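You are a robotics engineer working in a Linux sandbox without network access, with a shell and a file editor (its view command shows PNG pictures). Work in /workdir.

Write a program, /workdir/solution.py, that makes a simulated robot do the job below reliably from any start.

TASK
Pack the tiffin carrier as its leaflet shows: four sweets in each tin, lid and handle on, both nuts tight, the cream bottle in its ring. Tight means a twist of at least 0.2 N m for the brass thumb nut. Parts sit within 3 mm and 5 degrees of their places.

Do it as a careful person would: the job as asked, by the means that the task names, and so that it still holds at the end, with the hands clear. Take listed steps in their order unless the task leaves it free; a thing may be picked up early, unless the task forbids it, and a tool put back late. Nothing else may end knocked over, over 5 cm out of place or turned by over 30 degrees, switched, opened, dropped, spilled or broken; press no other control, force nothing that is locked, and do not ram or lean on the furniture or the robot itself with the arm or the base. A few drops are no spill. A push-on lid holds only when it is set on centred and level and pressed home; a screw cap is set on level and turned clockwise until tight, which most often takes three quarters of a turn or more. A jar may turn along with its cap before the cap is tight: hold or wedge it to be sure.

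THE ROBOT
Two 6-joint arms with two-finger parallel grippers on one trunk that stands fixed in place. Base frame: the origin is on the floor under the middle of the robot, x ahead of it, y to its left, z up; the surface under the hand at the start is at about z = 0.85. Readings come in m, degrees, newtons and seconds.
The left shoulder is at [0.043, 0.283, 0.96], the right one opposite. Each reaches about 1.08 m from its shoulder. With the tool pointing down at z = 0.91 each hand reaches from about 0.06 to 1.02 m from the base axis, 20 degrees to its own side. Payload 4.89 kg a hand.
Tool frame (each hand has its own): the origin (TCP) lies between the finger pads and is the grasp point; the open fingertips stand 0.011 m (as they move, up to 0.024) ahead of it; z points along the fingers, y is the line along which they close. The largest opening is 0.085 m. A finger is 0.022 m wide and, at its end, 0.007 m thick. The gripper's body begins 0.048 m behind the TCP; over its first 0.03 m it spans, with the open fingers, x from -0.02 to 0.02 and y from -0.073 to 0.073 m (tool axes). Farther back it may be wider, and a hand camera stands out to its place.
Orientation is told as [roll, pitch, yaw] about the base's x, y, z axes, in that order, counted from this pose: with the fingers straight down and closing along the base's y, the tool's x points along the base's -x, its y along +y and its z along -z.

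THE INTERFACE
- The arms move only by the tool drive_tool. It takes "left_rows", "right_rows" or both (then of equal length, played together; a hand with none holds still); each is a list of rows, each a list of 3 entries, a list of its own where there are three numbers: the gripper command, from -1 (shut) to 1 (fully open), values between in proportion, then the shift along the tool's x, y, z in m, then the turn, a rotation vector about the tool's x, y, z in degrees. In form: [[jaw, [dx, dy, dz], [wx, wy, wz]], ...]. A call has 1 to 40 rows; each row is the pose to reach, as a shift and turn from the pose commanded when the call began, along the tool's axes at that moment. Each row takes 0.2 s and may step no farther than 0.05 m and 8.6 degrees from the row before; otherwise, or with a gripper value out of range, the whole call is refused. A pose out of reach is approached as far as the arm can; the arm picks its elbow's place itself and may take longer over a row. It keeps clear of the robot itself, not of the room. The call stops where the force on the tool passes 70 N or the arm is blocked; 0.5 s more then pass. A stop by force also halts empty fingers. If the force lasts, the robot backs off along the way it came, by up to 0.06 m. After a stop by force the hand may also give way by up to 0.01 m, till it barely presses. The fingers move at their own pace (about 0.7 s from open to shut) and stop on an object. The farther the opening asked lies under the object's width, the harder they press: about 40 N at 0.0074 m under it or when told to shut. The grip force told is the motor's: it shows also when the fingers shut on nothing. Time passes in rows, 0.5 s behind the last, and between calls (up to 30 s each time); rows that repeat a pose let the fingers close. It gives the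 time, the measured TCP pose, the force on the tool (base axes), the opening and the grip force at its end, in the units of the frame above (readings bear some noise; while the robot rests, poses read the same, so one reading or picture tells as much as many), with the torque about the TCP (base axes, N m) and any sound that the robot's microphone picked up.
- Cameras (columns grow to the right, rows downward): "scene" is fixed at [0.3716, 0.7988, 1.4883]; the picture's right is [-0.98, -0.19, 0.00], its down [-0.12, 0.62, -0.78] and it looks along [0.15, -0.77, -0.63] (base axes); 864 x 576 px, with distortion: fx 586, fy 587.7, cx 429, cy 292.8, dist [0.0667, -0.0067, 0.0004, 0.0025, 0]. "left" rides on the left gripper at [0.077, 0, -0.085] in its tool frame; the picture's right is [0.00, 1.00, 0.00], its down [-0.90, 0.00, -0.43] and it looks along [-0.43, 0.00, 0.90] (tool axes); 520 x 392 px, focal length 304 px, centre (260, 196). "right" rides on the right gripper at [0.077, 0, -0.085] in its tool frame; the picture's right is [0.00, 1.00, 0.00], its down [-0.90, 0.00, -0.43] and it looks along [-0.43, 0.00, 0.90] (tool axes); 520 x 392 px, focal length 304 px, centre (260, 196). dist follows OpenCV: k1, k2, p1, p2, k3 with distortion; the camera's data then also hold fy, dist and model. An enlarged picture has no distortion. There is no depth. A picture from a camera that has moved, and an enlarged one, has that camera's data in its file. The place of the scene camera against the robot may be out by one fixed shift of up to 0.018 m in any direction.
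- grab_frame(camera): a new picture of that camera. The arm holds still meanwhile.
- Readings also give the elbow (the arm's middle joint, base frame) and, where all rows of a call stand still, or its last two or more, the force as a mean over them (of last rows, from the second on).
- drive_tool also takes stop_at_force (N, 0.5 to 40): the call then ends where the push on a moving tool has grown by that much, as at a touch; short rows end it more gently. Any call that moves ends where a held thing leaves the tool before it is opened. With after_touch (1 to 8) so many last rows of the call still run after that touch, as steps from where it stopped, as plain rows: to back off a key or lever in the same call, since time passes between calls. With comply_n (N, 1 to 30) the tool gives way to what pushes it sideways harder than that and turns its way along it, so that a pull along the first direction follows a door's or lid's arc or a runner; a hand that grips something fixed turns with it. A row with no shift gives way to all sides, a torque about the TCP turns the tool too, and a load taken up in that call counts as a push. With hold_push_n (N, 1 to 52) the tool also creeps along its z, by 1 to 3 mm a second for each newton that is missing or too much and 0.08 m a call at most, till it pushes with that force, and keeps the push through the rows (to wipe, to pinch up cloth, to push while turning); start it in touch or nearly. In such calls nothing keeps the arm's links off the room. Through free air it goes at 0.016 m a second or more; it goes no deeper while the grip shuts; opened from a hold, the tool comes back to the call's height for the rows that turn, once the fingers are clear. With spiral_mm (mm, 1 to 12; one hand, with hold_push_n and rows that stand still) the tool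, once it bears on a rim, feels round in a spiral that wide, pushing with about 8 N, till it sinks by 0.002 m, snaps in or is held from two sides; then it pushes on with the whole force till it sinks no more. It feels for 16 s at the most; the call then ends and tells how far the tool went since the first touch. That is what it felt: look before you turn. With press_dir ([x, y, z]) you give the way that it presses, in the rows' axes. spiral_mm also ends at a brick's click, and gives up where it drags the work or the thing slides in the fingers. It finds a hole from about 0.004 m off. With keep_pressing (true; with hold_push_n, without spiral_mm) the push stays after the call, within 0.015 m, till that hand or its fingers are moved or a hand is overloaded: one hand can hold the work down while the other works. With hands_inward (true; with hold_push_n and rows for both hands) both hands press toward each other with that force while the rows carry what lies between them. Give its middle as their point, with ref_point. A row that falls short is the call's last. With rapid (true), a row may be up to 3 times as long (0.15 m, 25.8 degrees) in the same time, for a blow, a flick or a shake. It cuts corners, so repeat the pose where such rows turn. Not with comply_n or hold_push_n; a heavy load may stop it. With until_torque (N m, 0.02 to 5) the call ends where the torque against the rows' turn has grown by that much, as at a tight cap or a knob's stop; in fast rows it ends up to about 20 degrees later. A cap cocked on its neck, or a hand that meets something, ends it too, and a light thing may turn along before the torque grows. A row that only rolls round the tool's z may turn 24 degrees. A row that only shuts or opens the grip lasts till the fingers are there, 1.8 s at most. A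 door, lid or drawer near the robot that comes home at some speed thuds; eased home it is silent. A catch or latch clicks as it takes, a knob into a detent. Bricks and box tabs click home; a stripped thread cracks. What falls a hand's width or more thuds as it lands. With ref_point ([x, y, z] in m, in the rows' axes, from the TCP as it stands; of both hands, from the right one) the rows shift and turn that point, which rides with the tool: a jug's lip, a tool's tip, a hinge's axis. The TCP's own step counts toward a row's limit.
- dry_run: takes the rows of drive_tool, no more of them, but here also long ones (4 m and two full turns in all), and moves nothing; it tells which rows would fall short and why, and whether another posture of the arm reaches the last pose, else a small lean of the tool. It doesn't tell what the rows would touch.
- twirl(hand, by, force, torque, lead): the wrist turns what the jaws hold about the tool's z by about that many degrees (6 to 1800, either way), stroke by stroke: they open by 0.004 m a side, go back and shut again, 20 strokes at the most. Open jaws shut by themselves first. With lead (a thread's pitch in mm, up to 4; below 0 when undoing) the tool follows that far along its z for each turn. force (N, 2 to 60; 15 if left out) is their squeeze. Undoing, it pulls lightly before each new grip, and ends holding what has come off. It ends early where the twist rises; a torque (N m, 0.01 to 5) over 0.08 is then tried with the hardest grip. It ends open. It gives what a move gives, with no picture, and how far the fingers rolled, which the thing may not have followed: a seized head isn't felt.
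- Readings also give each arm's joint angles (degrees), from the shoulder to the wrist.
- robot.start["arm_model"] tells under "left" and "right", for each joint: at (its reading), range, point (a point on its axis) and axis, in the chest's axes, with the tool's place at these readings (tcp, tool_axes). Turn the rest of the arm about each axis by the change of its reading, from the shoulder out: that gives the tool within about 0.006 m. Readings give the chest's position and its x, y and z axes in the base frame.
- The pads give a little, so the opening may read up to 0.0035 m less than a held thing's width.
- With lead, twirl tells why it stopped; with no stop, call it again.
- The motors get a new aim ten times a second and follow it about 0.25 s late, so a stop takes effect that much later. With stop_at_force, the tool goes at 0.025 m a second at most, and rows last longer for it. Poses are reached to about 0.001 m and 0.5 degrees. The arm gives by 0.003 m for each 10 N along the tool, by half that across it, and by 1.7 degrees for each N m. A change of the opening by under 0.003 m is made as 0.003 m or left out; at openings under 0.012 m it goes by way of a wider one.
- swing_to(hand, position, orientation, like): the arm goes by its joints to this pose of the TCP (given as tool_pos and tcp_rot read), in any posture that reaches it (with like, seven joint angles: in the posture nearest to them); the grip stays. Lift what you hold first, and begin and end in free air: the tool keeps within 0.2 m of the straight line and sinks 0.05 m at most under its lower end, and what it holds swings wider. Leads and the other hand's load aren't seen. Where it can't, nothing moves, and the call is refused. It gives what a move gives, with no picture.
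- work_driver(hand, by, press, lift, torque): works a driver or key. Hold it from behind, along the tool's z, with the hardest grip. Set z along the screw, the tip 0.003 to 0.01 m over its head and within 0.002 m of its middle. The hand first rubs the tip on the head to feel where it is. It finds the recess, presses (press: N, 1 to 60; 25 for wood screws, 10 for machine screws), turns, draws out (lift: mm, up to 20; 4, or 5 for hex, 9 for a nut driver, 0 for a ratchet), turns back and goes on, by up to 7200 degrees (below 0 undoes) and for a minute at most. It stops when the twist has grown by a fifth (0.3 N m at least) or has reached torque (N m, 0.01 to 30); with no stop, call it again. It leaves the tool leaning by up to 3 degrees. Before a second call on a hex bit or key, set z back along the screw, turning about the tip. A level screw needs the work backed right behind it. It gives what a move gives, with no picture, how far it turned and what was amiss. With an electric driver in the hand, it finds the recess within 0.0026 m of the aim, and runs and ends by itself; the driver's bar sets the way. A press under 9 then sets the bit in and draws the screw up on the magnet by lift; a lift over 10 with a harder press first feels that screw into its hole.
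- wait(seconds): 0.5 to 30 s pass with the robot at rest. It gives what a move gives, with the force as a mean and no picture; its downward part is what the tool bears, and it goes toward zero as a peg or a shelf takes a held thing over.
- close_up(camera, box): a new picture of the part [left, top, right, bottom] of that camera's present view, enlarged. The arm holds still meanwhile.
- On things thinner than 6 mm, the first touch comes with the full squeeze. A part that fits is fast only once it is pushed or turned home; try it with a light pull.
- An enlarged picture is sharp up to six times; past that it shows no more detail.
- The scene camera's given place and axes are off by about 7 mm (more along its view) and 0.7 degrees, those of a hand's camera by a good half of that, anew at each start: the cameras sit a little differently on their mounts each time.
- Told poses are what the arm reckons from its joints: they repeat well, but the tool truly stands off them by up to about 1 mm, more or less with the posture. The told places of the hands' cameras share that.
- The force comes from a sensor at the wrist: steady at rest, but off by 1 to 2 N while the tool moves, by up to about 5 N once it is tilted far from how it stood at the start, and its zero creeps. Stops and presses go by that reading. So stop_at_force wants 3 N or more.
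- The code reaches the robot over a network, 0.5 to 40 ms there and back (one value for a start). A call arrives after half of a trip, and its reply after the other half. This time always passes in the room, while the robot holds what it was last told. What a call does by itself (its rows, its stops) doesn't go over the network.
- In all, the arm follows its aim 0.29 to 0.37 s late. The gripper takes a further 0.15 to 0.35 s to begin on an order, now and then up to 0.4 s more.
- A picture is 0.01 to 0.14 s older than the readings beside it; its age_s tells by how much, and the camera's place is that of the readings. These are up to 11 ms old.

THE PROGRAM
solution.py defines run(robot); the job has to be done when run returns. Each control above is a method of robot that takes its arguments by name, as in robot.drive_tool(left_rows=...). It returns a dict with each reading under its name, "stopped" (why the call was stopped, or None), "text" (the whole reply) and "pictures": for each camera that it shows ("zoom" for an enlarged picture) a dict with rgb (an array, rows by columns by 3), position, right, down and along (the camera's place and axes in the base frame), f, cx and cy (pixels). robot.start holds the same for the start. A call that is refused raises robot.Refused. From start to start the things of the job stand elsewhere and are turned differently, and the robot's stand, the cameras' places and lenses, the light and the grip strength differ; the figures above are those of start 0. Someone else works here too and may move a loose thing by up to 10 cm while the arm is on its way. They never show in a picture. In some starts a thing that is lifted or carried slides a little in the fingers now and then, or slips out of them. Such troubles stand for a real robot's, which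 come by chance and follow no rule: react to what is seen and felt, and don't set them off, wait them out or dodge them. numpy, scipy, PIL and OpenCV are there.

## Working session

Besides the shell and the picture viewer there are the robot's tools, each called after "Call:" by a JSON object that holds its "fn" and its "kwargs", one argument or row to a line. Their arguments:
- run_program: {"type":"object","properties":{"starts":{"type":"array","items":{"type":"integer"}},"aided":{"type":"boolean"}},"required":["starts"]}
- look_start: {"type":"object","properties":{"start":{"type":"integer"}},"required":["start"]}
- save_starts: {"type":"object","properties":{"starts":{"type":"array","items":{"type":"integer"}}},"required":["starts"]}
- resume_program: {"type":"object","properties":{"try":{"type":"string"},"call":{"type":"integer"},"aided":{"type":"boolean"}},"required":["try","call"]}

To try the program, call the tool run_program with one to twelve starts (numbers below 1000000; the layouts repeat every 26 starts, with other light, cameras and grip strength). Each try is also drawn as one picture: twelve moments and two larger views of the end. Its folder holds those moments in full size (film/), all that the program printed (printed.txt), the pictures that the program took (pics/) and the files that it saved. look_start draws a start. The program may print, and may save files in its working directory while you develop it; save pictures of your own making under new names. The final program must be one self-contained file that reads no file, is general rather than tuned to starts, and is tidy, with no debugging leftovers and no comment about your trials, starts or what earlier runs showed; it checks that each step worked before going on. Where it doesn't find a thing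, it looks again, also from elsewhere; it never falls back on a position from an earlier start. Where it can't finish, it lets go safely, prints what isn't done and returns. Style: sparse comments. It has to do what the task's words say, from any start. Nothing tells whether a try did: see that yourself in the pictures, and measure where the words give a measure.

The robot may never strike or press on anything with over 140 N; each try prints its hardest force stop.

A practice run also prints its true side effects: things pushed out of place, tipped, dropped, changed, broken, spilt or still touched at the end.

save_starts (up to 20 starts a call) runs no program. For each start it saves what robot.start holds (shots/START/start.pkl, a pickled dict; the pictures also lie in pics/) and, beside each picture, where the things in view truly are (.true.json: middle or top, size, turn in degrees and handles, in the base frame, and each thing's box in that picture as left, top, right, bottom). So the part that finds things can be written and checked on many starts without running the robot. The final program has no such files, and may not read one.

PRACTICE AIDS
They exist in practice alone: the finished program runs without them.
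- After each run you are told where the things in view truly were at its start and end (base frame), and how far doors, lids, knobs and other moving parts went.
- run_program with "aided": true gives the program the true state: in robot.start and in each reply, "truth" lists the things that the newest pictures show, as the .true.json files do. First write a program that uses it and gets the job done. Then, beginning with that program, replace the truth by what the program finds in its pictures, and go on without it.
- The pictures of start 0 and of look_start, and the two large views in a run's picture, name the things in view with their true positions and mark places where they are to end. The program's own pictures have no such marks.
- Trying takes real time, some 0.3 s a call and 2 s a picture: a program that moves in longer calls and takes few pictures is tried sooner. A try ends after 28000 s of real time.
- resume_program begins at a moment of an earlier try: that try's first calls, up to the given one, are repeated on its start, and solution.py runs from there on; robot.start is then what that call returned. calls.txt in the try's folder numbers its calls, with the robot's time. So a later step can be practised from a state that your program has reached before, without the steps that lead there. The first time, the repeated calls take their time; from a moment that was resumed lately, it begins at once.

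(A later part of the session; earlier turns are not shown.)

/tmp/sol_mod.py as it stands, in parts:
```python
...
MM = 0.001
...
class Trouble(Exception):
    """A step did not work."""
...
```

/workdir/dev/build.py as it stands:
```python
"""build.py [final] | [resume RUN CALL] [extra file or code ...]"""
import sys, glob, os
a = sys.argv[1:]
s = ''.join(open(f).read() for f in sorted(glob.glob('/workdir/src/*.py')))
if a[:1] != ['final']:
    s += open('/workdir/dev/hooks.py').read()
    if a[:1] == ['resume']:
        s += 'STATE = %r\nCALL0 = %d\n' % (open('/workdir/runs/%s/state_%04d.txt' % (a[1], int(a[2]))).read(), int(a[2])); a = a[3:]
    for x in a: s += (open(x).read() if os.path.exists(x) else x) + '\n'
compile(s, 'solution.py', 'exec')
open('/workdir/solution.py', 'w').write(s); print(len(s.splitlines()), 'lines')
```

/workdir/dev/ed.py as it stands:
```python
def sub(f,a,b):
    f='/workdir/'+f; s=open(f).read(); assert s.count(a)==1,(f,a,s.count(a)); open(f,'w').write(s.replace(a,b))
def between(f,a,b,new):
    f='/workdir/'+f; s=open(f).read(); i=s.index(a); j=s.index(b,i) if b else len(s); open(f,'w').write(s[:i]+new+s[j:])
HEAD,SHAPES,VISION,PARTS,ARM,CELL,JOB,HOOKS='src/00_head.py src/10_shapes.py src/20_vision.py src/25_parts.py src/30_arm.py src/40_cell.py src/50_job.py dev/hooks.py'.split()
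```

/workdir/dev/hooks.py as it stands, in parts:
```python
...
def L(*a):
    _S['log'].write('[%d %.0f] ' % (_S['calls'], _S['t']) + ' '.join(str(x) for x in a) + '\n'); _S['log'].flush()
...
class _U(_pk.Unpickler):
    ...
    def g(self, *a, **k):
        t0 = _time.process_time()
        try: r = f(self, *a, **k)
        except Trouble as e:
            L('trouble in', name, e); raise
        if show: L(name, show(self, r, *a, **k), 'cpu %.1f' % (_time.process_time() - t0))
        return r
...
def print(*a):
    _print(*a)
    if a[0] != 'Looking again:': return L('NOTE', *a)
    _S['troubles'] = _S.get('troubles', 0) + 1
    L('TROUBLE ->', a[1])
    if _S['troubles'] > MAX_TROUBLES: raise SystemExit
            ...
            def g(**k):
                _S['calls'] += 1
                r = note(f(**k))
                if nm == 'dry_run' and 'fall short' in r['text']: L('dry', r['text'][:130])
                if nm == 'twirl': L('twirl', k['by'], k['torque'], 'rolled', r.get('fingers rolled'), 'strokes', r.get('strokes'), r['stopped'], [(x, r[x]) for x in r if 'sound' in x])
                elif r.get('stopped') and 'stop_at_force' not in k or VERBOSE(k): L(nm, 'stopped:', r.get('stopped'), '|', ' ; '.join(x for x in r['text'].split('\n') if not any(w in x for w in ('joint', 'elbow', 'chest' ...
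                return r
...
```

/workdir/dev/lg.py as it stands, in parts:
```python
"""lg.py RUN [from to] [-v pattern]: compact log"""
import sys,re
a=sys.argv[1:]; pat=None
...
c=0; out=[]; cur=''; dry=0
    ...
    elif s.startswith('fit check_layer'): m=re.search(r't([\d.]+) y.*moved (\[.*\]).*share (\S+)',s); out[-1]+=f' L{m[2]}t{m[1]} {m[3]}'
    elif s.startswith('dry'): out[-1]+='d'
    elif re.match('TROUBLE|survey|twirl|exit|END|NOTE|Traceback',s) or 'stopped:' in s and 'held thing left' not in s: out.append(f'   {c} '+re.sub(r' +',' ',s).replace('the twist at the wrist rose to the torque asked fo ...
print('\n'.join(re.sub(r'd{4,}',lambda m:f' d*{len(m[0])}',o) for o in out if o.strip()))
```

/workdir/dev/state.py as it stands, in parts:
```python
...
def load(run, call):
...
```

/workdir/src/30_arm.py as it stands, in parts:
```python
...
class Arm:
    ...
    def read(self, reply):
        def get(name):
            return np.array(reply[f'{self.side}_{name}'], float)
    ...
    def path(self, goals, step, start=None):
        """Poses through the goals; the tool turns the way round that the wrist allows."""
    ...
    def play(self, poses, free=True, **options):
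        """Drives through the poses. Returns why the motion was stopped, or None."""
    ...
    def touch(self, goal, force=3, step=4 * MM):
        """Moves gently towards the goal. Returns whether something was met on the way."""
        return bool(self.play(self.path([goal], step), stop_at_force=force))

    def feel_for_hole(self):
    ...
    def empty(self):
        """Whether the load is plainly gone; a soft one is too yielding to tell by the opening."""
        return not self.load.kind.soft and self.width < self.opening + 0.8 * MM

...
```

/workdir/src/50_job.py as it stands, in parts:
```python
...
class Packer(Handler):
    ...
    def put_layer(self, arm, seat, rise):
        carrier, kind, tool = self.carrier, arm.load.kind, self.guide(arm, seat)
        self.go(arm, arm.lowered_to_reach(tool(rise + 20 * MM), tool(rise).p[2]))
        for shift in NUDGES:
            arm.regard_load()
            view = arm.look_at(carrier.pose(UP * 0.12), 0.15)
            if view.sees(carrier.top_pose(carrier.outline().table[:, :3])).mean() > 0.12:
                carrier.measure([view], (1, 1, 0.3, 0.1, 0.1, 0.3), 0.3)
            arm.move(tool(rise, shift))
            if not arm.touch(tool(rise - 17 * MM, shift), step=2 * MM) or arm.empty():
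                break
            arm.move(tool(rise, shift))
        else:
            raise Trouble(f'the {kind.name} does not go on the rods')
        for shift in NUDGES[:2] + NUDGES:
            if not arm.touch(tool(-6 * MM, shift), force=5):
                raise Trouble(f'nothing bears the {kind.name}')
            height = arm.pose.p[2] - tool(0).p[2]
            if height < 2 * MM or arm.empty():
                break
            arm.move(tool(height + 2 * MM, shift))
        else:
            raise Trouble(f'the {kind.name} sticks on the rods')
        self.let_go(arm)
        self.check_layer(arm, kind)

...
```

```bash
cd /workdir/dev; python3 - <<'E'
from ed import *
sub(ARM, '''        return bool(self.play(self.path([goal], step), stop_at_force=force))
''', '''        met = bool(self.play(self.path([goal], step), stop_at_force=force))
        if self.load and self.empty():
            raise Trouble(f'the {self.load.kind.name} has slipped')
        return met
''')
sub(JOB, ", step=2 * MM) or arm.empty():", ", step=2 * MM):")
sub(JOB, "if height < 2 * MM or arm.empty():", "if height < 2 * MM:")
s=open('lg.py').read()
s=s.replace("    elif s.startswith('dry')","    elif s.startswith('feel_for'): out[-1]+=' SPIRAL'+s[20:]\n    elif s.startswith('drive_tool stopped') and '|' in s and 'left the tool' not in s and 'tool_pos' in s: out[-1]+=' ['+re.sub(r'(left|right)_(tcp_rot|ft_torque|tool_pos|finger_force)[^;]*;?','',s[20:])[:330]+']'\n    elif s.startswith('dry')")
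s=s.replace("print('\\n'.join(","if os.environ.get('Q'): out=[o for o in out if not re.fullmatch(r'\\d+/\\d+s (golden|flower|coconu): d* ?i\\w+\\.[3-9]\\d .\\([-0-9,]* t0\\)( g[0-9./]*)?( \\.[2-9]\\d)+( c[012]\\.\\d/[0-5])+',o) and 'strokes 7 None' not in o and 'strokes 5 None' not in o and not re.fullmatch(r' *z17[0-3]\\S+ z17[0-3]\\S+',o) and not re.fullmatch(r'\\d+/\\d+s (green |yellow|pink t|lid|handle): i0.[7-9]\\d .\\S+ t0\\) g\\S+ T[4-6]\\S* L.*',o)]\nprint('\\n'.join(").replace("import sys,re","import sys,re,os")
open('lg.py','w').write(s)
E
cd ..; python3 dev/build.py dev/exp_verify.py 'MAX_TROUBLES=5'
```

```text
2009 lines
```

Call:
{"fn": "run_program", "kwargs": {
  "starts": [76,77,78,79,80,81,87,88]
}}

```text
start 76: the program ran to its end; ended at 113 s after 145 calls; force stops 0; side effects: none; picture: runs/028_start76/film.png
truly, at the start (base frame, m): tiffin frame middle [0.591, -0.07, 0.945], turned -90.0 degrees; green tiffin tin middle [0.642, 0.323, 0.882], turned 156.0 degrees; coconut pudding middle [0.567, -0.413, 0.868], turned 90.0 degrees; coconut pudding middle [0.567, -0.347, 0.868], turned 107.0 degrees; coconut pudding middle [0.567, -0.281, 0.868], turned 124.0 degrees; coconut pudding middle [0.583, -0.212, 0.868], turned 53.0 degrees; yellow tiffin tin middle [0.62, 0.105, 0.882], turned 0.0 degrees; golden yolk sweet middle [0.627, -0.427, 0.871], turned -54.0 degrees; golden yolk sweet middle [0.631, -0.347, 0.871], turned 107.0 degrees; golden yolk sweet middle [0.653, -0.277, 0.871], turned -175.0 degrees; golden yolk sweet middle [0.656, -0.194, 0.871], turned 21.0 degrees; pink tiffin tin middle [0.458, -0.385, 0.882], turned -90.0 degrees; flower dumpling middle [0.505, -0.269, 0.871], turned -83.0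 degrees; flower dumpling middle [0.771, -0.361, 0.863], turned 47.0 degrees; flower dumpling middle [0.74, -0.277, 0.863], turned -18.0 degrees; flower dumpling middle [0.711, -0.184, 0.871], turned -76.0 degrees
truly, at the end (base frame, m): tiffin frame middle [0.591, -0.07, 0.945], turned -90.0 degrees; green tiffin tin middle [0.642, 0.323, 0.882], turned 156.0 degrees; coconut pudding middle [0.567, -0.413, 0.868], turned 90.0 degrees; coconut pudding middle [0.567, -0.347, 0.868], turned 107.0 degrees; coconut pudding middle [0.567, -0.281, 0.868], turned 124.0 degrees; coconut pudding middle [0.583, -0.212, 0.868], turned 53.0 degrees; yellow tiffin tin middle [0.62, 0.105, 0.882], turned 0.0 degrees; golden yolk sweet middle [0.627, -0.427, 0.871], turned -54.0 degrees; golden yolk sweet middle [0.631, -0.347, 0.871], turned 107.0 degrees; golden yolk sweet middle [0.653, -0.277, 0.871], turned -175.0 degrees; golden yolk sweet middle [0.656, -0.194, 0.871], turned 21.0 degrees; pink tiffin tin middle [0.458, -0.385, 0.882], turned -90.0 degrees; flower dumpling middle [0.505, -0.269, 0.871], turned -83.0 degrees; flower dumpling middle [0.771, -0.361, 0.863], turned 47.0 degrees; flower dumpling middle [0.74, -0.277, 0.863], turned -18.0 degrees; blue tiffin lid middle [0.461, 0.28, 0.869], turned 88.0 degrees
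olution.py", line 1484, in pick
    kind, pose = thing.kind, self.close_in(arm, thing, hold)
                             ~~~~~~~~~~~~~^^^^^^^^^^^^^^^^^^
  File "solution.py", line 1478, in close_in
    if arm.touch(goal) and goal.gap(arm.pose)[0] > 3 * MM:
       ~~~~~~~~~^^^^^^
  File "solution.py", line 1989, in _t
    return _touch(self, goal, force, step)
  File "solution.py", line 1926, in g
    if show: L(name, show(self, r, *a, **k), 'cpu %.1f' % (_time.process_time() - t0))
                     ~~~~^^^^^^^^^^^^^^^^^^
TypeError: <lambda>() takes 3 positional arguments but 5 were given

start 77: the program ran to its end; ended at 116 s after 144 calls; force stops 0; side effects: none; picture: runs/028_start77/film.png
truly, at the start (base frame, m): tiffin frame middle [0.64, 0.023, 0.945], turned -90.0 degrees; green tiffin tin middle [0.746, 0.394, 0.882], turned 69.0 degrees; coconut pudding middle [0.611, -0.163, 0.868], turned -10.0 degrees; coconut pudding middle [0.542, -0.169, 0.868], turned 62.0 degrees; coconut pudding middle [0.53, -0.112, 0.868], turned -70.0 degrees; coconut pudding middle [0.606, -0.272, 0.868], turned -10.0 degrees; yellow tiffin tin middle [0.669, 0.198, 0.882], turned 0.0 degrees; golden yolk sweet middle [0.755, -0.361, 0.871], turned 65.0 degrees; golden yolk sweet middle [0.679, -0.254, 0.871], turned 107.0 degrees; golden yolk sweet middle [0.758, -0.132, 0.871], turned 150.0 degrees; golden yolk sweet middle [0.68, -0.122, 0.871], turned 141.0 degrees; pink tiffin tin middle [0.506, -0.292, 0.882], turned -90.0 degrees; flower dumpling middle [0.621, -0.375, 0.871], turned -63.0 degrees; flower dumpling middle [0.743, -0.254, 0.871], turned 107.0 degrees; flower dumpling middle [0.789, -0.051, 0.863], turned -13.0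 degrees; flower dumpling middle [0.75, -0.192, 0.871], turned 92.0 degrees
truly, at the end (base frame, m): tiffin frame middle [0.64, 0.023, 0.945], turned -90.0 degrees; green tiffin tin middle [0.746, 0.394, 0.882], turned 69.0 degrees; coconut pudding middle [0.611, -0.163, 0.868], turned -10.0 degrees; coconut pudding middle [0.542, -0.169, 0.868], turned 62.0 degrees; coconut pudding middle [0.53, -0.112, 0.868], turned -70.0 degrees; yellow tiffin tin middle [0.669, 0.198, 0.882], turned 0.0 degrees; golden yolk sweet middle [0.755, -0.361, 0.871], turned 65.0 degrees; golden yolk sweet middle [0.68, -0.122, 0.871], turned 141.0 degrees; pink tiffin tin middle [0.506, -0.292, 0.882], turned -90.0 degrees; flower dumpling middle [0.621, -0.375, 0.871], turned -63.0 degrees; flower dumpling middle [0.743, -0.254, 0.871], turned 107.0 degrees; flower dumpling middle [0.789, -0.051, 0.863], turned -13.0 degrees; blue tiffin lid middle [0.478, 0.433, 0.867], turned -46.0 degrees; tiffin handle middle [0.484, -0.087, 0.887], turned -90.0 degrees; little cream bottle middle [0.524, 0.164, 0.895], turned -136.0 degrees; brass thumb nut middle [0.49, 0.251, 0.868], turned -166.0 degrees
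olution.py", line 1484, in pick
    kind, pose = thing.kind, self.close_in(arm, thing, hold)
                             ~~~~~~~~~~~~~^^^^^^^^^^^^^^^^^^
  File "solution.py", line 1478, in close_in
    if arm.touch(goal) and goal.gap(arm.pose)[0] > 3 * MM:
       ~~~~~~~~~^^^^^^
  File "solution.py", line 1989, in _t
    return _touch(self, goal, force, step)
  File "solution.py", line 1926, in g
    if show: L(name, show(self, r, *a, **k), 'cpu %.1f' % (_time.process_time() - t0))
                     ~~~~^^^^^^^^^^^^^^^^^^
TypeError: <lambda>() takes 3 positional arguments but 5 were given

start 78: the program ran to its end; ended at 111 s after 147 calls; force stops 0; side effects: none; picture: runs/028_start78/film.png
truly, at the start (base frame, m): tiffin frame middle [0.641, -0.02, 0.945], turned -90.0 degrees; green tiffin tin middle [0.745, 0.326, 0.882], turned -3.0 degrees; coconut pudding middle [0.753, -0.393, 0.868], turned 162.0 degrees; coconut pudding middle [0.627, -0.43, 0.864], turned 136.0 degrees; coconut pudding middle [0.558, -0.153, 0.868], turned 10.0 degrees; coconut pudding middle [0.433, -0.014, 0.865], turned -98.0 degrees; yellow tiffin tin middle [0.67, 0.155, 0.882], turned 0.0 degrees; golden yolk sweet middle [0.681, -0.363, 0.871], turned 90.0 degrees; golden yolk sweet middle [0.656, -0.291, 0.871], turned -108.0 degrees; golden yolk sweet middle [0.784, -0.245, 0.867], turned -84.0 degrees; golden yolk sweet middle [0.686, -0.214, 0.871], turned 31.0 degrees; pink tiffin tin middle [0.495, -0.359, 0.882], turned 90.0 degrees; flower dumpling middle [0.578, -0.233, 0.871], turned -159.0 degrees; flower dumpling middle [0.728, -0.278, 0.871], turned 89.0 degrees; flower dumpling middle [0.788, -0.104, 0.863], turned -104.0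 degrees; flower dumpling middle [0.745, -0.165, 0.871], turned 141.0 degrees
truly, at the end (base frame, m): tiffin frame middle [0.641, -0.02, 0.945], turned -90.0 degrees; green tiffin tin middle [0.745, 0.326, 0.882], turned -3.0 degrees; coconut pudding middle [0.753, -0.393, 0.868], turned 162.0 degrees; coconut pudding middle [0.627, -0.43, 0.864], turned 136.0 degrees; coconut pudding middle [0.558, -0.153, 0.868], turned 10.0 degrees; coconut pudding middle [0.433, -0.014, 0.865], turned -98.0 degrees; yellow tiffin tin middle [0.67, 0.155, 0.882], turned 0.0 degrees; golden yolk sweet middle [0.681, -0.363, 0.871], turned 90.0 degrees; golden yolk sweet middle [0.656, -0.291, 0.871], turned -108.0 degrees; golden yolk sweet middle [0.784, -0.245, 0.867], turned -84.0 degrees; golden yolk sweet middle [0.686, -0.214, 0.871], turned 31.0 degrees; pink tiffin tin middle [0.495, -0.359, 0.882], turned 90.0 degrees; flower dumpling middle [0.578, -0.233, 0.871], turned -159.0 degrees; flower dumpling middle [0.728, -0.278, 0.871], turned 89.0 degrees; flower dumpling middle [0.788, -0.104, 0.863], turned -104.0 degrees; flower dumpling middle [0.745, -0.165, 0.871], turned 141.0 degrees
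olution.py", line 1484, in pick
    kind, pose = thing.kind, self.close_in(arm, thing, hold)
                             ~~~~~~~~~~~~~^^^^^^^^^^^^^^^^^^
  File "solution.py", line 1478, in close_in
    if arm.touch(goal) and goal.gap(arm.pose)[0] > 3 * MM:
       ~~~~~~~~~^^^^^^
  File "solution.py", line 1989, in _t
    return _touch(self, goal, force, step)
  File "solution.py", line 1926, in g
    if show: L(name, show(self, r, *a, **k), 'cpu %.1f' % (_time.process_time() - t0))
                     ~~~~^^^^^^^^^^^^^^^^^^
TypeError: <lambda>() takes 3 positional arguments but 5 were given

start 79: the program ran to its end; ended at 115 s after 150 calls; force stops 0; side effects: none; picture: runs/028_start79/film.png
truly, at the start (base frame, m): tiffin frame middle [0.541, -0.02, 0.945], turned -90.0 degrees; green tiffin tin middle [0.633, 0.378, 0.882], turned 12.0 degrees; coconut pudding middle [0.626, -0.362, 0.868], turned -100.0 degrees; coconut pudding middle [0.506, -0.223, 0.868], turned 75.0 degrees; coconut pudding middle [0.448, -0.149, 0.868], turned 141.0 degrees; coconut pudding middle [0.517, -0.165, 0.868], turned 141.0 degrees; yellow tiffin tin middle [0.57, 0.155, 0.882], turned 0.0 degrees; golden yolk sweet middle [0.546, -0.449, 0.865], turned 4.0 degrees; golden yolk sweet middle [0.581, -0.297, 0.871], turned 107.0 degrees; golden yolk sweet middle [0.581, -0.231, 0.871], turned 124.0 degrees; golden yolk sweet middle [0.581, -0.165, 0.871], turned 141.0 degrees; pink tiffin tin middle [0.368, -0.321, 0.882], turned 87.0 degrees; flower dumpling middle [0.476, -0.308, 0.871], turned 96.0 degrees; flower dumpling middle [0.71, -0.294, 0.863], turned -78.0 degrees; flower dumpling middle [0.682, -0.231, 0.867], turned 150.0 degrees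; flower dumpling middle [0.689, -0.139, 0.865], turned -112.0 degrees
truly, at the end (base frame, m): tiffin frame middle [0.541, -0.02, 0.945], turned -90.0 degrees; green tiffin tin middle [0.633, 0.378, 0.882], turned 12.0 degrees; coconut pudding middle [0.626, -0.362, 0.868], turned -100.0 degrees; coconut pudding middle [0.506, -0.223, 0.868], turned 75.0 degrees; coconut pudding middle [0.448, -0.149, 0.868], turned 141.0 degrees; coconut pudding middle [0.517, -0.165, 0.868], turned 141.0 degrees; yellow tiffin tin middle [0.57, 0.155, 0.882], turned 0.0 degrees; golden yolk sweet middle [0.546, -0.449, 0.865], turned 4.0 degrees; golden yolk sweet middle [0.581, -0.297, 0.871], turned 107.0 degrees; golden yolk sweet middle [0.581, -0.231, 0.871], turned 124.0 degrees; golden yolk sweet middle [0.581, -0.165, 0.871], turned 141.0 degrees; pink tiffin tin middle [0.368, -0.321, 0.882], turned 87.0 degrees; flower dumpling middle [0.476, -0.308, 0.871], turned 96.0 degrees; flower dumpling middle [0.71, -0.294, 0.863], turned -78.0 degrees; flower dumpling middle [0.682, -0.231, 0.867], turned 150.0 degrees; flower dumpling middle [0.689, -0.139, 0.865], turned -112.0 degrees
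olution.py", line 1484, in pick
    kind, pose = thing.kind, self.close_in(arm, thing, hold)
                             ~~~~~~~~~~~~~^^^^^^^^^^^^^^^^^^
  File "solution.py", line 1478, in close_in
    if arm.touch(goal) and goal.gap(arm.pose)[0] > 3 * MM:
       ~~~~~~~~~^^^^^^
  File "solution.py", line 1989, in _t
    return _touch(self, goal, force, step)
  File "solution.py", line 1926, in g
    if show: L(name, show(self, r, *a, **k), 'cpu %.1f' % (_time.process_time() - t0))
                     ~~~~^^^^^^^^^^^^^^^^^^
TypeError: <lambda>() takes 3 positional arguments but 5 were given

start 80: the program ran to its end; ended at 112 s after 147 calls; force stops 0; side effects: none; picture: runs/028_start80/film.png
truly, at the start (base frame, m): tiffin frame middle [0.541, -0.12, 0.945], turned -90.0 degrees; green tiffin tin middle [0.591, 0.225, 0.882], turned -95.0 degrees; coconut pudding middle [0.525, -0.448, 0.868], turned 7.0 degrees; coconut pudding middle [0.443, -0.512, 0.868], turned 74.0 degrees; coconut pudding middle [0.524, -0.239, 0.868], turned -102.0 degrees; coconut pudding middle [0.328, -0.078, 0.864], turned -98.0 degrees; yellow tiffin tin middle [0.57, 0.055, 0.882], turned 0.0 degrees; golden yolk sweet middle [0.518, -0.379, 0.871], turned -95.0 degrees; golden yolk sweet middle [0.581, -0.397, 0.871], turned 107.0 degrees; golden yolk sweet middle [0.699, -0.195, 0.865], turned -89.0 degrees; golden yolk sweet middle [0.581, -0.265, 0.871], turned 141.0 degrees; pink tiffin tin middle [0.389, -0.404, 0.882], turned -5.0 degrees; flower dumpling middle [0.543, -0.532, 0.867], turned -83.0 degrees; flower dumpling middle [0.698, -0.4, 0.863], turned -148.0 degrees; flower dumpling middle [0.596, -0.342, 0.871], turned -109.0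 degrees; flower dumpling middle [0.645, -0.265, 0.871], turned 141.0 degrees
truly, at the end (base frame, m): tiffin frame middle [0.541, -0.12, 0.945], turned -90.0 degrees; green tiffin tin middle [0.591, 0.225, 0.882], turned -95.0 degrees; coconut pudding middle [0.525, -0.448, 0.868], turned 7.0 degrees; coconut pudding middle [0.443, -0.512, 0.868], turned 74.0 degrees; coconut pudding middle [0.524, -0.239, 0.868], turned -102.0 degrees; coconut pudding middle [0.328, -0.078, 0.864], turned -98.0 degrees; yellow tiffin tin middle [0.57, 0.055, 0.882], turned 0.0 degrees; golden yolk sweet middle [0.518, -0.379, 0.871], turned -95.0 degrees; golden yolk sweet middle [0.581, -0.397, 0.871], turned 107.0 degrees; golden yolk sweet middle [0.699, -0.195, 0.865], turned -89.0 degrees; golden yolk sweet middle [0.581, -0.265, 0.871], turned 141.0 degrees; pink tiffin tin middle [0.389, -0.404, 0.882], turned -5.0 degrees; flower dumpling middle [0.543, -0.532, 0.867], turned -83.0 degrees; flower dumpling middle [0.698, -0.4, 0.863], turned -148.0 degrees; flower dumpling middle [0.596, -0.342, 0.871], turned -109.0 degrees; flower dumpling middle [0.645, -0.265, 0.871], turned 141.0 degrees
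olution.py", line 1484, in pick
    kind, pose = thing.kind, self.close_in(arm, thing, hold)
                             ~~~~~~~~~~~~~^^^^^^^^^^^^^^^^^^
  File "solution.py", line 1478, in close_in
    if arm.touch(goal) and goal.gap(arm.pose)[0] > 3 * MM:
       ~~~~~~~~~^^^^^^
  File "solution.py", line 1989, in _t
    return _touch(self, goal, force, step)
  File "solution.py", line 1926, in g
    if show: L(name, show(self, r, *a, **k), 'cpu %.1f' % (_time.process_time() - t0))
                     ~~~~^^^^^^^^^^^^^^^^^^
TypeError: <lambda>() takes 3 positional arguments but 5 were given

start 81: the program ran to its end; ended at 115 s after 148 calls; force stops 0; side effects: none; picture: runs/028_start81/film.png
truly, at the start (base frame, m): tiffin frame middle [0.691, -0.02, 0.945], turned -90.0 degrees; green tiffin tin middle [0.795, 0.352, 0.882], turned -48.0 degrees; coconut pudding middle [0.675, -0.308, 0.868], turned 161.0 degrees; coconut pudding middle [0.607, -0.216, 0.868], turned 9.0 degrees; coconut pudding middle [0.481, -0.185, 0.865], turned -26.0 degrees; coconut pudding middle [0.644, -0.144, 0.868], turned 13.0 degrees; yellow tiffin tin middle [0.72, 0.155, 0.882], turned 0.0 degrees; golden yolk sweet middle [0.731, -0.363, 0.871], turned 90.0 degrees; golden yolk sweet middle [0.864, -0.313, 0.863], turned 52.0 degrees; golden yolk sweet middle [0.715, -0.248, 0.871], turned 169.0 degrees; golden yolk sweet middle [0.731, -0.165, 0.871], turned 141.0 degrees; pink tiffin tin middle [0.514, -0.405, 0.882], turned -80.0 degrees; flower dumpling middle [0.795, -0.363, 0.871], turned 90.0 degrees; flower dumpling middle [0.795, -0.297, 0.871], turned 107.0 degrees; flower dumpling middle [0.807, -0.179, 0.871], turned 115.0 degrees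; flower dumpling middle [0.843, -0.12, 0.865], turned 98.0 degrees
truly, at the end (base frame, m): tiffin frame middle [0.691, -0.02, 0.945], turned -90.0 degrees; green tiffin tin middle [0.795, 0.352, 0.882], turned -48.0 degrees; coconut pudding middle [0.675, -0.308, 0.868], turned 161.0 degrees; coconut pudding middle [0.607, -0.216, 0.868], turned 9.0 degrees; coconut pudding middle [0.481, -0.185, 0.865], turned -26.0 degrees; coconut pudding middle [0.644, -0.144, 0.868], turned 13.0 degrees; yellow tiffin tin middle [0.72, 0.155, 0.882], turned 0.0 degrees; golden yolk sweet middle [0.731, -0.363, 0.871], turned 90.0 degrees; golden yolk sweet middle [0.864, -0.313, 0.863], turned 52.0 degrees; golden yolk sweet middle [0.715, -0.248, 0.871], turned 169.0 degrees; golden yolk sweet middle [0.731, -0.165, 0.871], turned 141.0 degrees; pink tiffin tin middle [0.514, -0.405, 0.882], turned -80.0 degrees; flower dumpling middle [0.795, -0.363, 0.871], turned 90.0 degrees; flower dumpling middle [0.795, -0.297, 0.871], turned 107.0 degrees; flower dumpling middle [0.807, -0.179, 0.871], turned 115.0 degrees; flower dumpling middle [0.843, -0.12, 0.865], turned 98.0 degrees
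olution.py", line 1484, in pick
    kind, pose = thing.kind, self.close_in(arm, thing, hold)
                             ~~~~~~~~~~~~~^^^^^^^^^^^^^^^^^^
  File "solution.py", line 1478, in close_in
    if arm.touch(goal) and goal.gap(arm.pose)[0] > 3 * MM:
       ~~~~~~~~~^^^^^^
  File "solution.py", line 1989, in _t
    return _touch(self, goal, force, step)
  File "solution.py", line 1926, in g
    if show: L(name, show(self, r, *a, **k), 'cpu %.1f' % (_time.process_time() - t0))
                     ~~~~^^^^^^^^^^^^^^^^^^
TypeError: <lambda>() takes 3 positional arguments but 5 were given

start 87: the program ran to its end; ended at 114 s after 153 calls; force stops 0; side effects: none; picture: runs/028_start87/film.png
truly, at the start (base frame, m): tiffin frame middle [0.691, -0.12, 0.945], turned -90.0 degrees; green tiffin tin middle [0.809, 0.239, 0.882], turned -20.0 degrees; coconut pudding middle [0.514, -0.368, 0.868], turned 162.0 degrees; coconut pudding middle [0.817, -0.475, 0.868], turned 96.0 degrees; coconut pudding middle [0.569, -0.069, 0.868], turned 72.0 degrees; coconut pudding middle [0.642, -0.248, 0.868], turned 161.0 degrees; yellow tiffin tin middle [0.72, 0.055, 0.882], turned 0.0 degrees; golden yolk sweet middle [0.461, -0.255, 0.865], turned -67.0 degrees; golden yolk sweet middle [0.731, -0.397, 0.871], turned 107.0 degrees; golden yolk sweet middle [0.704, -0.239, 0.871], turned -171.0 degrees; golden yolk sweet middle [0.779, -0.252, 0.871], turned 154.0 degrees; pink tiffin tin middle [0.527, -0.503, 0.882], turned 112.0 degrees; flower dumpling middle [0.761, -0.463, 0.871], turned -122.0 degrees; flower dumpling middle [0.866, -0.418, 0.863], turned 14.0 degrees; flower dumpling middle [0.833, -0.326, 0.867], turned -95.0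 degrees; flower dumpling middle [0.844, -0.276, 0.863], turned 0.0 degrees
truly, at the end (base frame, m): tiffin frame middle [0.691, -0.12, 0.945], turned -90.0 degrees; green tiffin tin middle [0.809, 0.239, 0.882], turned -20.0 degrees; coconut pudding middle [0.514, -0.368, 0.868], turned 162.0 degrees; coconut pudding middle [0.817, -0.475, 0.868], turned 96.0 degrees; coconut pudding middle [0.569, -0.069, 0.868], turned 72.0 degrees; coconut pudding middle [0.642, -0.248, 0.868], turned 161.0 degrees; yellow tiffin tin middle [0.72, 0.055, 0.882], turned 0.0 degrees; golden yolk sweet middle [0.461, -0.255, 0.865], turned -67.0 degrees; golden yolk sweet middle [0.731, -0.397, 0.871], turned 107.0 degrees; golden yolk sweet middle [0.704, -0.239, 0.871], turned -171.0 degrees; golden yolk sweet middle [0.779, -0.252, 0.871], turned 154.0 degrees; pink tiffin tin middle [0.527, -0.503, 0.882], turned 112.0 degrees; flower dumpling middle [0.761, -0.463, 0.871], turned -122.0 degrees; flower dumpling middle [0.866, -0.418, 0.863], turned 14.0 degrees; flower dumpling middle [0.833, -0.326, 0.867], turned -95.0 degrees; flower dumpling middle [0.844, -0.276, 0.863], turned 0.0 degrees
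olution.py", line 1484, in pick
    kind, pose = thing.kind, self.close_in(arm, thing, hold)
                             ~~~~~~~~~~~~~^^^^^^^^^^^^^^^^^^
  File "solution.py", line 1478, in close_in
    if arm.touch(goal) and goal.gap(arm.pose)[0] > 3 * MM:
       ~~~~~~~~~^^^^^^
  File "solution.py", line 1989, in _t
    return _touch(self, goal, force, step)
  File "solution.py", line 1926, in g
    if show: L(name, show(self, r, *a, **k), 'cpu %.1f' % (_time.process_time() - t0))
                     ~~~~^^^^^^^^^^^^^^^^^^
TypeError: <lambda>() takes 3 positional arguments but 5 were given

start 88: the program ran to its end; ended at 113 s after 144 calls; force stops 0; side effects: none; picture: runs/028_start88/film.png
truly, at the start (base frame, m): tiffin frame middle [0.591, -0.02, 0.945], turned -90.0 degrees; green tiffin tin middle [0.692, 0.336, 0.882], turned -106.0 degrees; coconut pudding middle [0.567, -0.363, 0.868], turned 90.0 degrees; coconut pudding middle [0.559, -0.308, 0.868], turned 40.0 degrees; coconut pudding middle [0.392, 0.004, 0.868], turned 125.0 degrees; coconut pudding middle [0.567, -0.165, 0.868], turned 141.0 degrees; yellow tiffin tin middle [0.62, 0.155, 0.882], turned 0.0 degrees; golden yolk sweet middle [0.603, -0.433, 0.867], turned 168.0 degrees; golden yolk sweet middle [0.631, -0.297, 0.871], turned 107.0 degrees; golden yolk sweet middle [0.642, -0.233, 0.871], turned 33.0 degrees; golden yolk sweet middle [0.651, -0.15, 0.871], turned 108.0 degrees; pink tiffin tin middle [0.416, -0.339, 0.882], turned -73.0 degrees; flower dumpling middle [0.676, -0.378, 0.871], turned 54.0 degrees; flower dumpling middle [0.695, -0.297, 0.871], turned 107.0 degrees; flower dumpling middle [0.74, -0.184, 0.865], turned -63.0 degrees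; flower dumpling middle [0.739, -0.126, 0.863], turned -88.0 degrees
truly, at the end (base frame, m): tiffin frame middle [0.591, -0.02, 0.945], turned -90.0 degrees; green tiffin tin middle [0.692, 0.336, 0.882], turned -106.0 degrees; coconut pudding middle [0.567, -0.363, 0.868], turned 90.0 degrees; coconut pudding middle [0.559, -0.308, 0.868], turned 40.0 degrees; coconut pudding middle [0.392, 0.004, 0.868], turned 125.0 degrees; coconut pudding middle [0.567, -0.165, 0.868], turned 141.0 degrees; yellow tiffin tin middle [0.62, 0.155, 0.882], turned 0.0 degrees; golden yolk sweet middle [0.603, -0.433, 0.867], turned 168.0 degrees; golden yolk sweet middle [0.631, -0.297, 0.871], turned 107.0 degrees; golden yolk sweet middle [0.642, -0.233, 0.871], turned 33.0 degrees; golden yolk sweet middle [0.651, -0.15, 0.871], turned 108.0 degrees; pink tiffin tin middle [0.416, -0.339, 0.882], turned -73.0 degrees; flower dumpling middle [0.676, -0.378, 0.871], turned 54.0 degrees; flower dumpling middle [0.695, -0.297, 0.871], turned 107.0 degrees; flower dumpling middle [0.74, -0.184, 0.865], turned -63.0 degrees; flower dumpling middle [0.739, -0.126, 0.863], turned -88.0 degrees
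olution.py", line 1484, in pick
    kind, pose = thing.kind, self.close_in(arm, thing, hold)
                             ~~~~~~~~~~~~~^^^^^^^^^^^^^^^^^^
  File "solution.py", line 1478, in close_in
    if arm.touch(goal) and goal.gap(arm.pose)[0] > 3 * MM:
       ~~~~~~~~~^^^^^^
  File "solution.py", line 1989, in _t
    return _touch(self, goal, force, step)
  File "solution.py", line 1926, in g
    if show: L(name, show(self, r, *a, **k), 'cpu %.1f' % (_time.process_time() - t0))
                     ~~~~^^^^^^^^^^^^^^^^^^
TypeError: <lambda>() takes 3 positional arguments but 5 were given
```

```bash
cd /workdir; ls dev src; cat dev/exp_verify.py; cat dev/build.py; wc -l src/*
```

```text
dev:
base0.py
build.py
cands.pkl
data.py
ed.py
exp_close.py
exp_g2.py
exp_g3.py
exp_grip.py
exp_nut.py
exp_skip.py
exp_survey.py
exp_verify.py
fit0.py
fix.pkl
geo2.py
geo3.py
geo_tin.py
hooks.py
large.pkl
layouts.pkl
lg.py
lib.py
mont.py
ov.py
ov2.py
plan.py
rings.pkl
runpics.py
slides.py
state.py
states.py
t1.py
t10.py
t11.py
t12.py
t13.py
t14.py
t2.py
t20.py
t21.py
t22.py
t23.py
t3.py
t30.py
t31.py
t32.py
t33.py
t4.py
t5.py
t6.py
t7.py
t8.py
t9.py
why.py

src:
00_head.py
10_shapes.py
20_vision.py
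25_parts.py
30_arm.py
40_cell.py
50_job.py

_touch = Arm.touch
def _t(self, goal, force=3, step=4 * MM):
    if force == 4 and not _S.get('spoiled'):
        _S['spoiled'] = 1; d = 1.5 * MM * heading(_S['calls'] * 77.0); L('NOTE offset', (d * 1e3).round(1))
        self.move(self.aim.shifted(d)); goal = goal.shifted(d)
    return _touch(self, goal, force, step)
Arm.touch = _t
_trace(Arm, 'feel_for_hole', lambda s, r: 'NOTE z %.1f' % (s.pose.p[2] * 1e3))
_ret = Packer.retire
def _verify(self):
    if not self.missing():
        for side in (1, -1):
            arm = max(self.arms, key=lambda arm: arm.sign * side * self.carrier.pose.R[1, 0])
            with self.steadied(arm.other, -side):
                self.close_in_on_nut(arm, side, 0); arm.grip(0.018); arm.play([arm.aim] * 3)
                a0, t0, out = arm.aim, arm.torque[2], []
                for k in range(1, 16):
                    arm.play([a0.spun(1.5 * k)] * 3, free=False); out.append(arm.torque[2] - t0)
                    if abs(out[-1]) > 0.32: break
                L('NOTE torque', side, np.round(out, 2).tolist(), 'sq', arm.squeeze)
                arm.grip(0.039); arm.move(arm.aim.backed(0.04), step=0.015)
            self.check_nuts(arm)
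    _ret(self)
Packer.retire = _verify
"""build.py [final] | [resume RUN CALL] [extra file or code ...]"""
import sys, glob, os
a = sys.argv[1:]
s = ''.join(open(f).read() for f in sorted(glob.glob('/workdir/src/*.py')))
if a[:1] != ['final']:
    s += open('/workdir/dev/hooks.py').read()
    if a[:1] == ['resume']:
        s += 'STATE = %r\nCALL0 = %d\n' % (open('/workdir/runs/%s/state_%04d.txt' % (a[1], int(a[2]))).read(), int(a[2])); a = a[3:]
    for x in a: s += (open(x).read() if os.path.exists(x) else x) + '\n'
compile(s, 'solution.py', 'exec')
open('/workdir/solution.py', 'w').write(s); print(len(s.splitlines()), 'lines')
  142 src/00_head.py
  193 src/10_shapes.py
  303 src/20_vision.py
  196 src/25_parts.py
  233 src/30_arm.py
  275 src/40_cell.py
  494 src/50_job.py
 1836 total
```

```bash
cd /workdir; cat src/30_arm*
```

```text
# ---------------------------------------------------------------- arms

ROOMY = 15 * MM


def room(boxes, pose, points):
    """The least distance, up to ROOMY, from the points to boxes that ride with pose."""
    local = pose.local(points)
    low, high = boxes[:, ::2], boxes[:, 1::2]
    local = local[((local > low.min(0) - ROOMY) & (local < high.max(0) + ROOMY)).all(1), None]
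    return norm(np.maximum(np.maximum(low - local, local - high), 0)).min(initial=ROOMY)


class Arm:
    """One arm with its gripper and camera. load is the thing it holds, posed in the tool frame."""

    def __init__(self, robot, side):
        self.robot, self.side = robot, side
        self.sign = 1 if side == 'left' else -1
        self.base = vec(*robot.start['chest position']) + robot.start['arm_model'][side]['point'][0]
        self.focal = robot.start['pictures'][side]['f']
        self.home = Pose([0.4, 0.47 * self.sign, 1.15], DOWN)
        self.fix, self.calibrated = np.zeros(6), False
        self.read(robot.start)
        self.aim = self.pose
        self.opening, self.steadying = 85 * MM, False
        self.other = self.load = self.hold = self.gripped = self.bias = None

    def read(self, reply):
        def get(name):
            return np.array(reply[f'{self.side}_{name}'], float)
        if f'{self.side}_tool_pos' in reply:
            self.pose = Pose(get('tool_pos'), Rotation.from_euler('xyz', get('tcp_rot'), degrees=True).as_matrix() @ DOWN)
            self.force, self.torque = get('force'), get('ft_torque')
            self.width, self.squeeze = float(get('grip_width')), float(get('finger_force'))
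        return reply

    @property
    def parked(self):
        return self.aim.gap(self.home)[0] < 0.02

    def azimuth(self, pose):
        reach = (pose.backed(0.242).p - self.base)[:2]
        return bearing(reach) - np.degrees(np.arcsin(min(0.133 / norm(reach), 1)))

    def wrist(self, pose):
        """The middles of the two wrist joints and of the forearm's end."""
        across = heading(self.azimuth(pose) + 90)
        outer = pose.backed(0.242).p
        inner = outer - 0.1 * unit(np.cross(pose.axis, across))
        return np.array([outer, inner, inner - 0.133 * across])

    def wrist_turn(self, pose):
        return wrap(yaw_and_lean(pose.R)[0] - self.azimuth(pose))

    def stretch(self, pose):
        """The share of the arm's length that this pose needs."""
        return norm(self.wrist(pose)[2] - self.base) / 0.817

    def reaches(self, pose):
        return (0.3 < self.stretch(pose) < 0.985 and abs(self.wrist_turn(pose)) < 165 and pose.p[0] > 0.27
                and pose.axis @ heading(self.azimuth(pose)) > -0.39 and tilt_of(-pose.axis) < 49)

    def effort(self, pose):
        """How awkward a pose is for this arm."""
        if not self.reaches(pose):
            return np.inf
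        return abs(self.wrist_turn(pose)) / 25 + 200 * max(self.stretch(pose) - 0.88, 0) + 60 * max(-self.sign * pose.p[1], 0)

    def manages(self, pose):
        """Has the robot itself check a pose that lies near its body or at the end of its reach."""
        if min(pose.p[0], *self.wrist(pose)[:, 0]) > 0.33 and self.stretch(pose) < 0.96 or not self.other.parked:
            return True
        poses = self.path([self.lowered_to_reach(pose.raised(0.1), pose.p[2])], 0.1)[::-3][::-1] + [pose]
        short = re.search(r'fall short: row ([\d, ]+)', self.robot.dry_run(**self.rows(poses))['text'])
        return not short or int(re.findall(r'\d+', short[1])[-1]) < len(poses) - 1

    def lowered_to_reach(self, pose, lowest):
        while self.stretch(pose) > 0.98 and pose.p[2] > lowest:
            pose = pose.at_height(max(pose.p[2] - 3 * MM, lowest))
        return pose

    def clearance(self, pose, opening, obstacles, load=None):
        wrist = min(norm(obstacles - joint).min() for joint in self.wrist(pose)) - 0.065
        return min(wrist, room(gripper_boxes(opening), pose, obstacles),
                   room(load.kind.boxes, pose @ load.pose, obstacles) if load else ROOMY)

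    def droop(self, pose):
        """How far the hand and its load hang below the TCP."""
        points = np.vstack([corners(gripper_boxes(0))] + ([self.load.body] if self.load else []))
        return pose.p[2] - pose(points)[:, 2].min()

    def vantage(self, target, eye, lowest, yaw=0, aside=(0, 0)):
        """A tool pose whose camera looks at the target from eye, or from as near to it as the arm reaches."""
        sight = unit(tool_axes(yaw) @ CAMERA_AXES @ vec(*aside, 1))
        for back in np.arange(0, 0.5, 0.01):
            point = eye + back * unit((vec(0.4, self.base[1], 0) - eye) * LEVEL)
            point[2] = max(eye[2] - back, min(eye[2], lowest + 0.09))
            R = turn_onto(sight, unit(target - point)) @ tool_axes(yaw)
            pose = Pose(point - R @ CAMERA_AT, R)
            pose = pose.at_height(max(pose.p[2], lowest))
            if self.reaches(pose):
                return pose
        return None

    def path(self, goals, step, start=None):
        """Poses through the goals; the tool turns the way round that the wrist allows."""
        poses, a = [], start or self.aim
        for b in goals:
            ends = [np.r_[q.p, self.azimuth(q) + self.wrist_turn(q), yaw_and_lean(q.R)[1]] for q in (a, b)]
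            way = ends[1] - ends[0]
            count = int(max(norm(way[:3]) / step, np.hypot(way[3], norm(way[4:])) / 7.5)) + 1
            for s in ends[0] + np.arange(1, count + 1)[:, None] / count * way:
                poses.append(Pose(s[:3], tool_axes(s[3], s[4:])))
            a = b
        return poses

    def track(self, goal, share):
        """Rows count from the commanded pose, which is not told: follow it, and let the readings pull on it."""
        distance, angle = goal.gap(self.pose)
        share = 1 if distance > 8 * MM or angle > 3 else share
        self.aim = Pose(goal.p + share * (self.pose.p - goal.p),
                        goal.R @ turn(share * turn_vector(goal.R.T @ self.pose.R)))

    def rows(self, poses):
        jaw, rows, last = float(np.clip(self.opening / 0.0425 - 1, -1, 1)), [], np.zeros(3)
        for pose in poses:
            short = turn_vector(self.aim.R.T @ pose.R)
            last = min(short, short - 360 * unit(short), key=lambda way: norm(way - last))
            rows.append([jaw, self.aim.local(pose.p).tolist(), last.tolist()])
        return {self.side + '_rows': rows}

    def play(self, poses, free=True, **options):
        """Drives through the poses. Returns why the motion was stopped, or None."""
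        while poses:
            batch = list(itertools.takewhile(lambda q: self.aim.gap(q)[1] < 170, poses[:40]))
            reply = self.read(self.robot.drive_tool(**self.rows(batch), **options))
            if reply['stopped']:
                self.aim = self.pose
                return reply['stopped']
            self.track(batch[-1], 0.3 * free)
            poses = poses[len(batch):]
            if poses and batch[-1].gap(self.aim)[0] > 8 * MM:
                return 'out of reach'
        return None

    def move(self, *goals, step=0.045):
        stopped = self.play(self.path(goals + goals[-1:], step))
        distance, angle = goals[-1].gap(self.pose)
        if stopped or distance > 6 * MM or angle > 3:
            raise Trouble(f'the {self.side} arm did not arrive ({stopped or "out of reach"})')

    def touch(self, goal, force=3, step=4 * MM):
        """Moves gently towards the goal. Returns whether something was met on the way."""
        met = bool(self.play(self.path([goal], step), stop_at_force=force))
        if self.load and self.empty():
            raise Trouble(f'the {self.load.kind.name} has slipped')
        return met

    def feel_for_hole(self):
        self.play([self.aim] * 2, hold_push_n=8, spiral_mm=2.5)
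        self.aim = self.pose

    def grip(self, opening):
        self.opening = opening
        for _ in range(3):
            if not self.play([self.aim] * 3, free=False):
                break

    def twirl(self, angle, torque):
        """Screws down what lies between the jaws. Returns how far they turned, and whether they met the torque."""
        rolled, stopped = 0, None
        for _ in range(4):
            if angle - rolled > 20 and not stopped:
                reply = self.read(self.robot.twirl(hand=self.side, by=angle - rolled, force=15, torque=torque, lead=PITCH / MM))
                rolled, stopped = rolled + abs(reply.get('fingers rolled', 0)), reply['stopped']
        self.aim, self.opening = self.pose, max(self.width, 39 * MM)
        return rolled, 'torque asked' in (stopped or '')

    def empty(self):
        """Whether the load is plainly gone; a soft one is too yielding to tell by the opening."""
        return not self.load.kind.soft and self.width < self.opening + 0.8 * MM

    def holds_squarely(self):
        return abs(self.load.pose.p[0]) < 3 * MM and self.load.pose.tilt > 176

    def look(self, box=None):
        if box is None:
            picture = self.robot.grab_frame(camera=self.side)['pictures'][self.side]
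        else:
            picture = self.robot.close_up(camera=self.side, box=[int(round(v)) for v in box])['pictures']['zoom']
        return View(picture, self.fix, self.width)

    def look_at(self, point, radius, past_load=True):
        """An enlarged picture of what lies within radius of the point."""
        d = (self.pose @ MOUNT @ correction(self.fix)).local(point)
        half = PICTURE / 2 * np.clip(radius / max(d[2], 0.01) * self.focal / (PICTURE[1] / 2), 1 / 6, 1)
        middle = np.clip(PICTURE / 2 + self.focal * d[:2] / max(d[2], 0.01), half, PICTURE - half)
        view = self.look(np.r_[middle - half, middle + half])
        return view.without(map(self.pose @ self.load.pose, self.load.kind.solids)) if self.load and past_load else view

    def take(self, kind, pose, hold, tighter):
        self.hold, self.load = hold, Thing(kind, self.pose.inverse() @ pose)
        self.grip(max(hold.shut - tighter, 0))
        if kind.small:
            self.load.pose.p[1] = 0
            self.gripped = self.load.pose
            self.bias = self.load_seen()[0].p - self.gripped.p

    def load_seen(self):
        """The load's pose in the tool frame as a new picture shows it, and whether it shows there clearly."""
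        kind, tool = self.load.kind, self.pose.R
        pose = self.pose @ (self.gripped if kind.small else self.load.pose)
        view = self.look_at(pose(kind.middle), kind.radius + 10 * MM, past_load=False)
        if kind.small:
            slides = np.outer(np.arange(-4, 11, 2) * MM, tool[:, 2])
            found = best_guess(kind.squashed(tool[:, 1] @ pose.R, self.width), [(pose, 1, (0.4, 0.6, 3, 0.1, 0.1, 0.1))],
                               [view], slides, tool)
            return self.pose.inverse() @ found.pose, found.score > 0.15
        grip = self.pose(UP * 15 * MM)
        starts = [Pose(grip + R @ (pose.p - grip), R @ pose.R) for R in (turn(tool[:, 1] * pitch) for pitch in (0, -6, 6))]
        fits = [fit_large(kind.shape, start, [view], (3, 2, 3, 3, 3, 3), tool, 16) for start in starts]
        pose, share = max(fits, key=lambda entry: entry[1] + 0.04 * (entry is fits[0]))
        return self.pose.inverse() @ pose, share > 0.4

    def regard_load(self):
        """Measures how the load sits in the fingers now."""
        pose, clear = self.load_seen()
        if self.empty() or not clear:
            raise Trouble(f'the {self.load.kind.name} has slipped')
        self.load.pose = Pose(pose.p - self.bias, self.gripped.R) if self.load.kind.small else pose
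```

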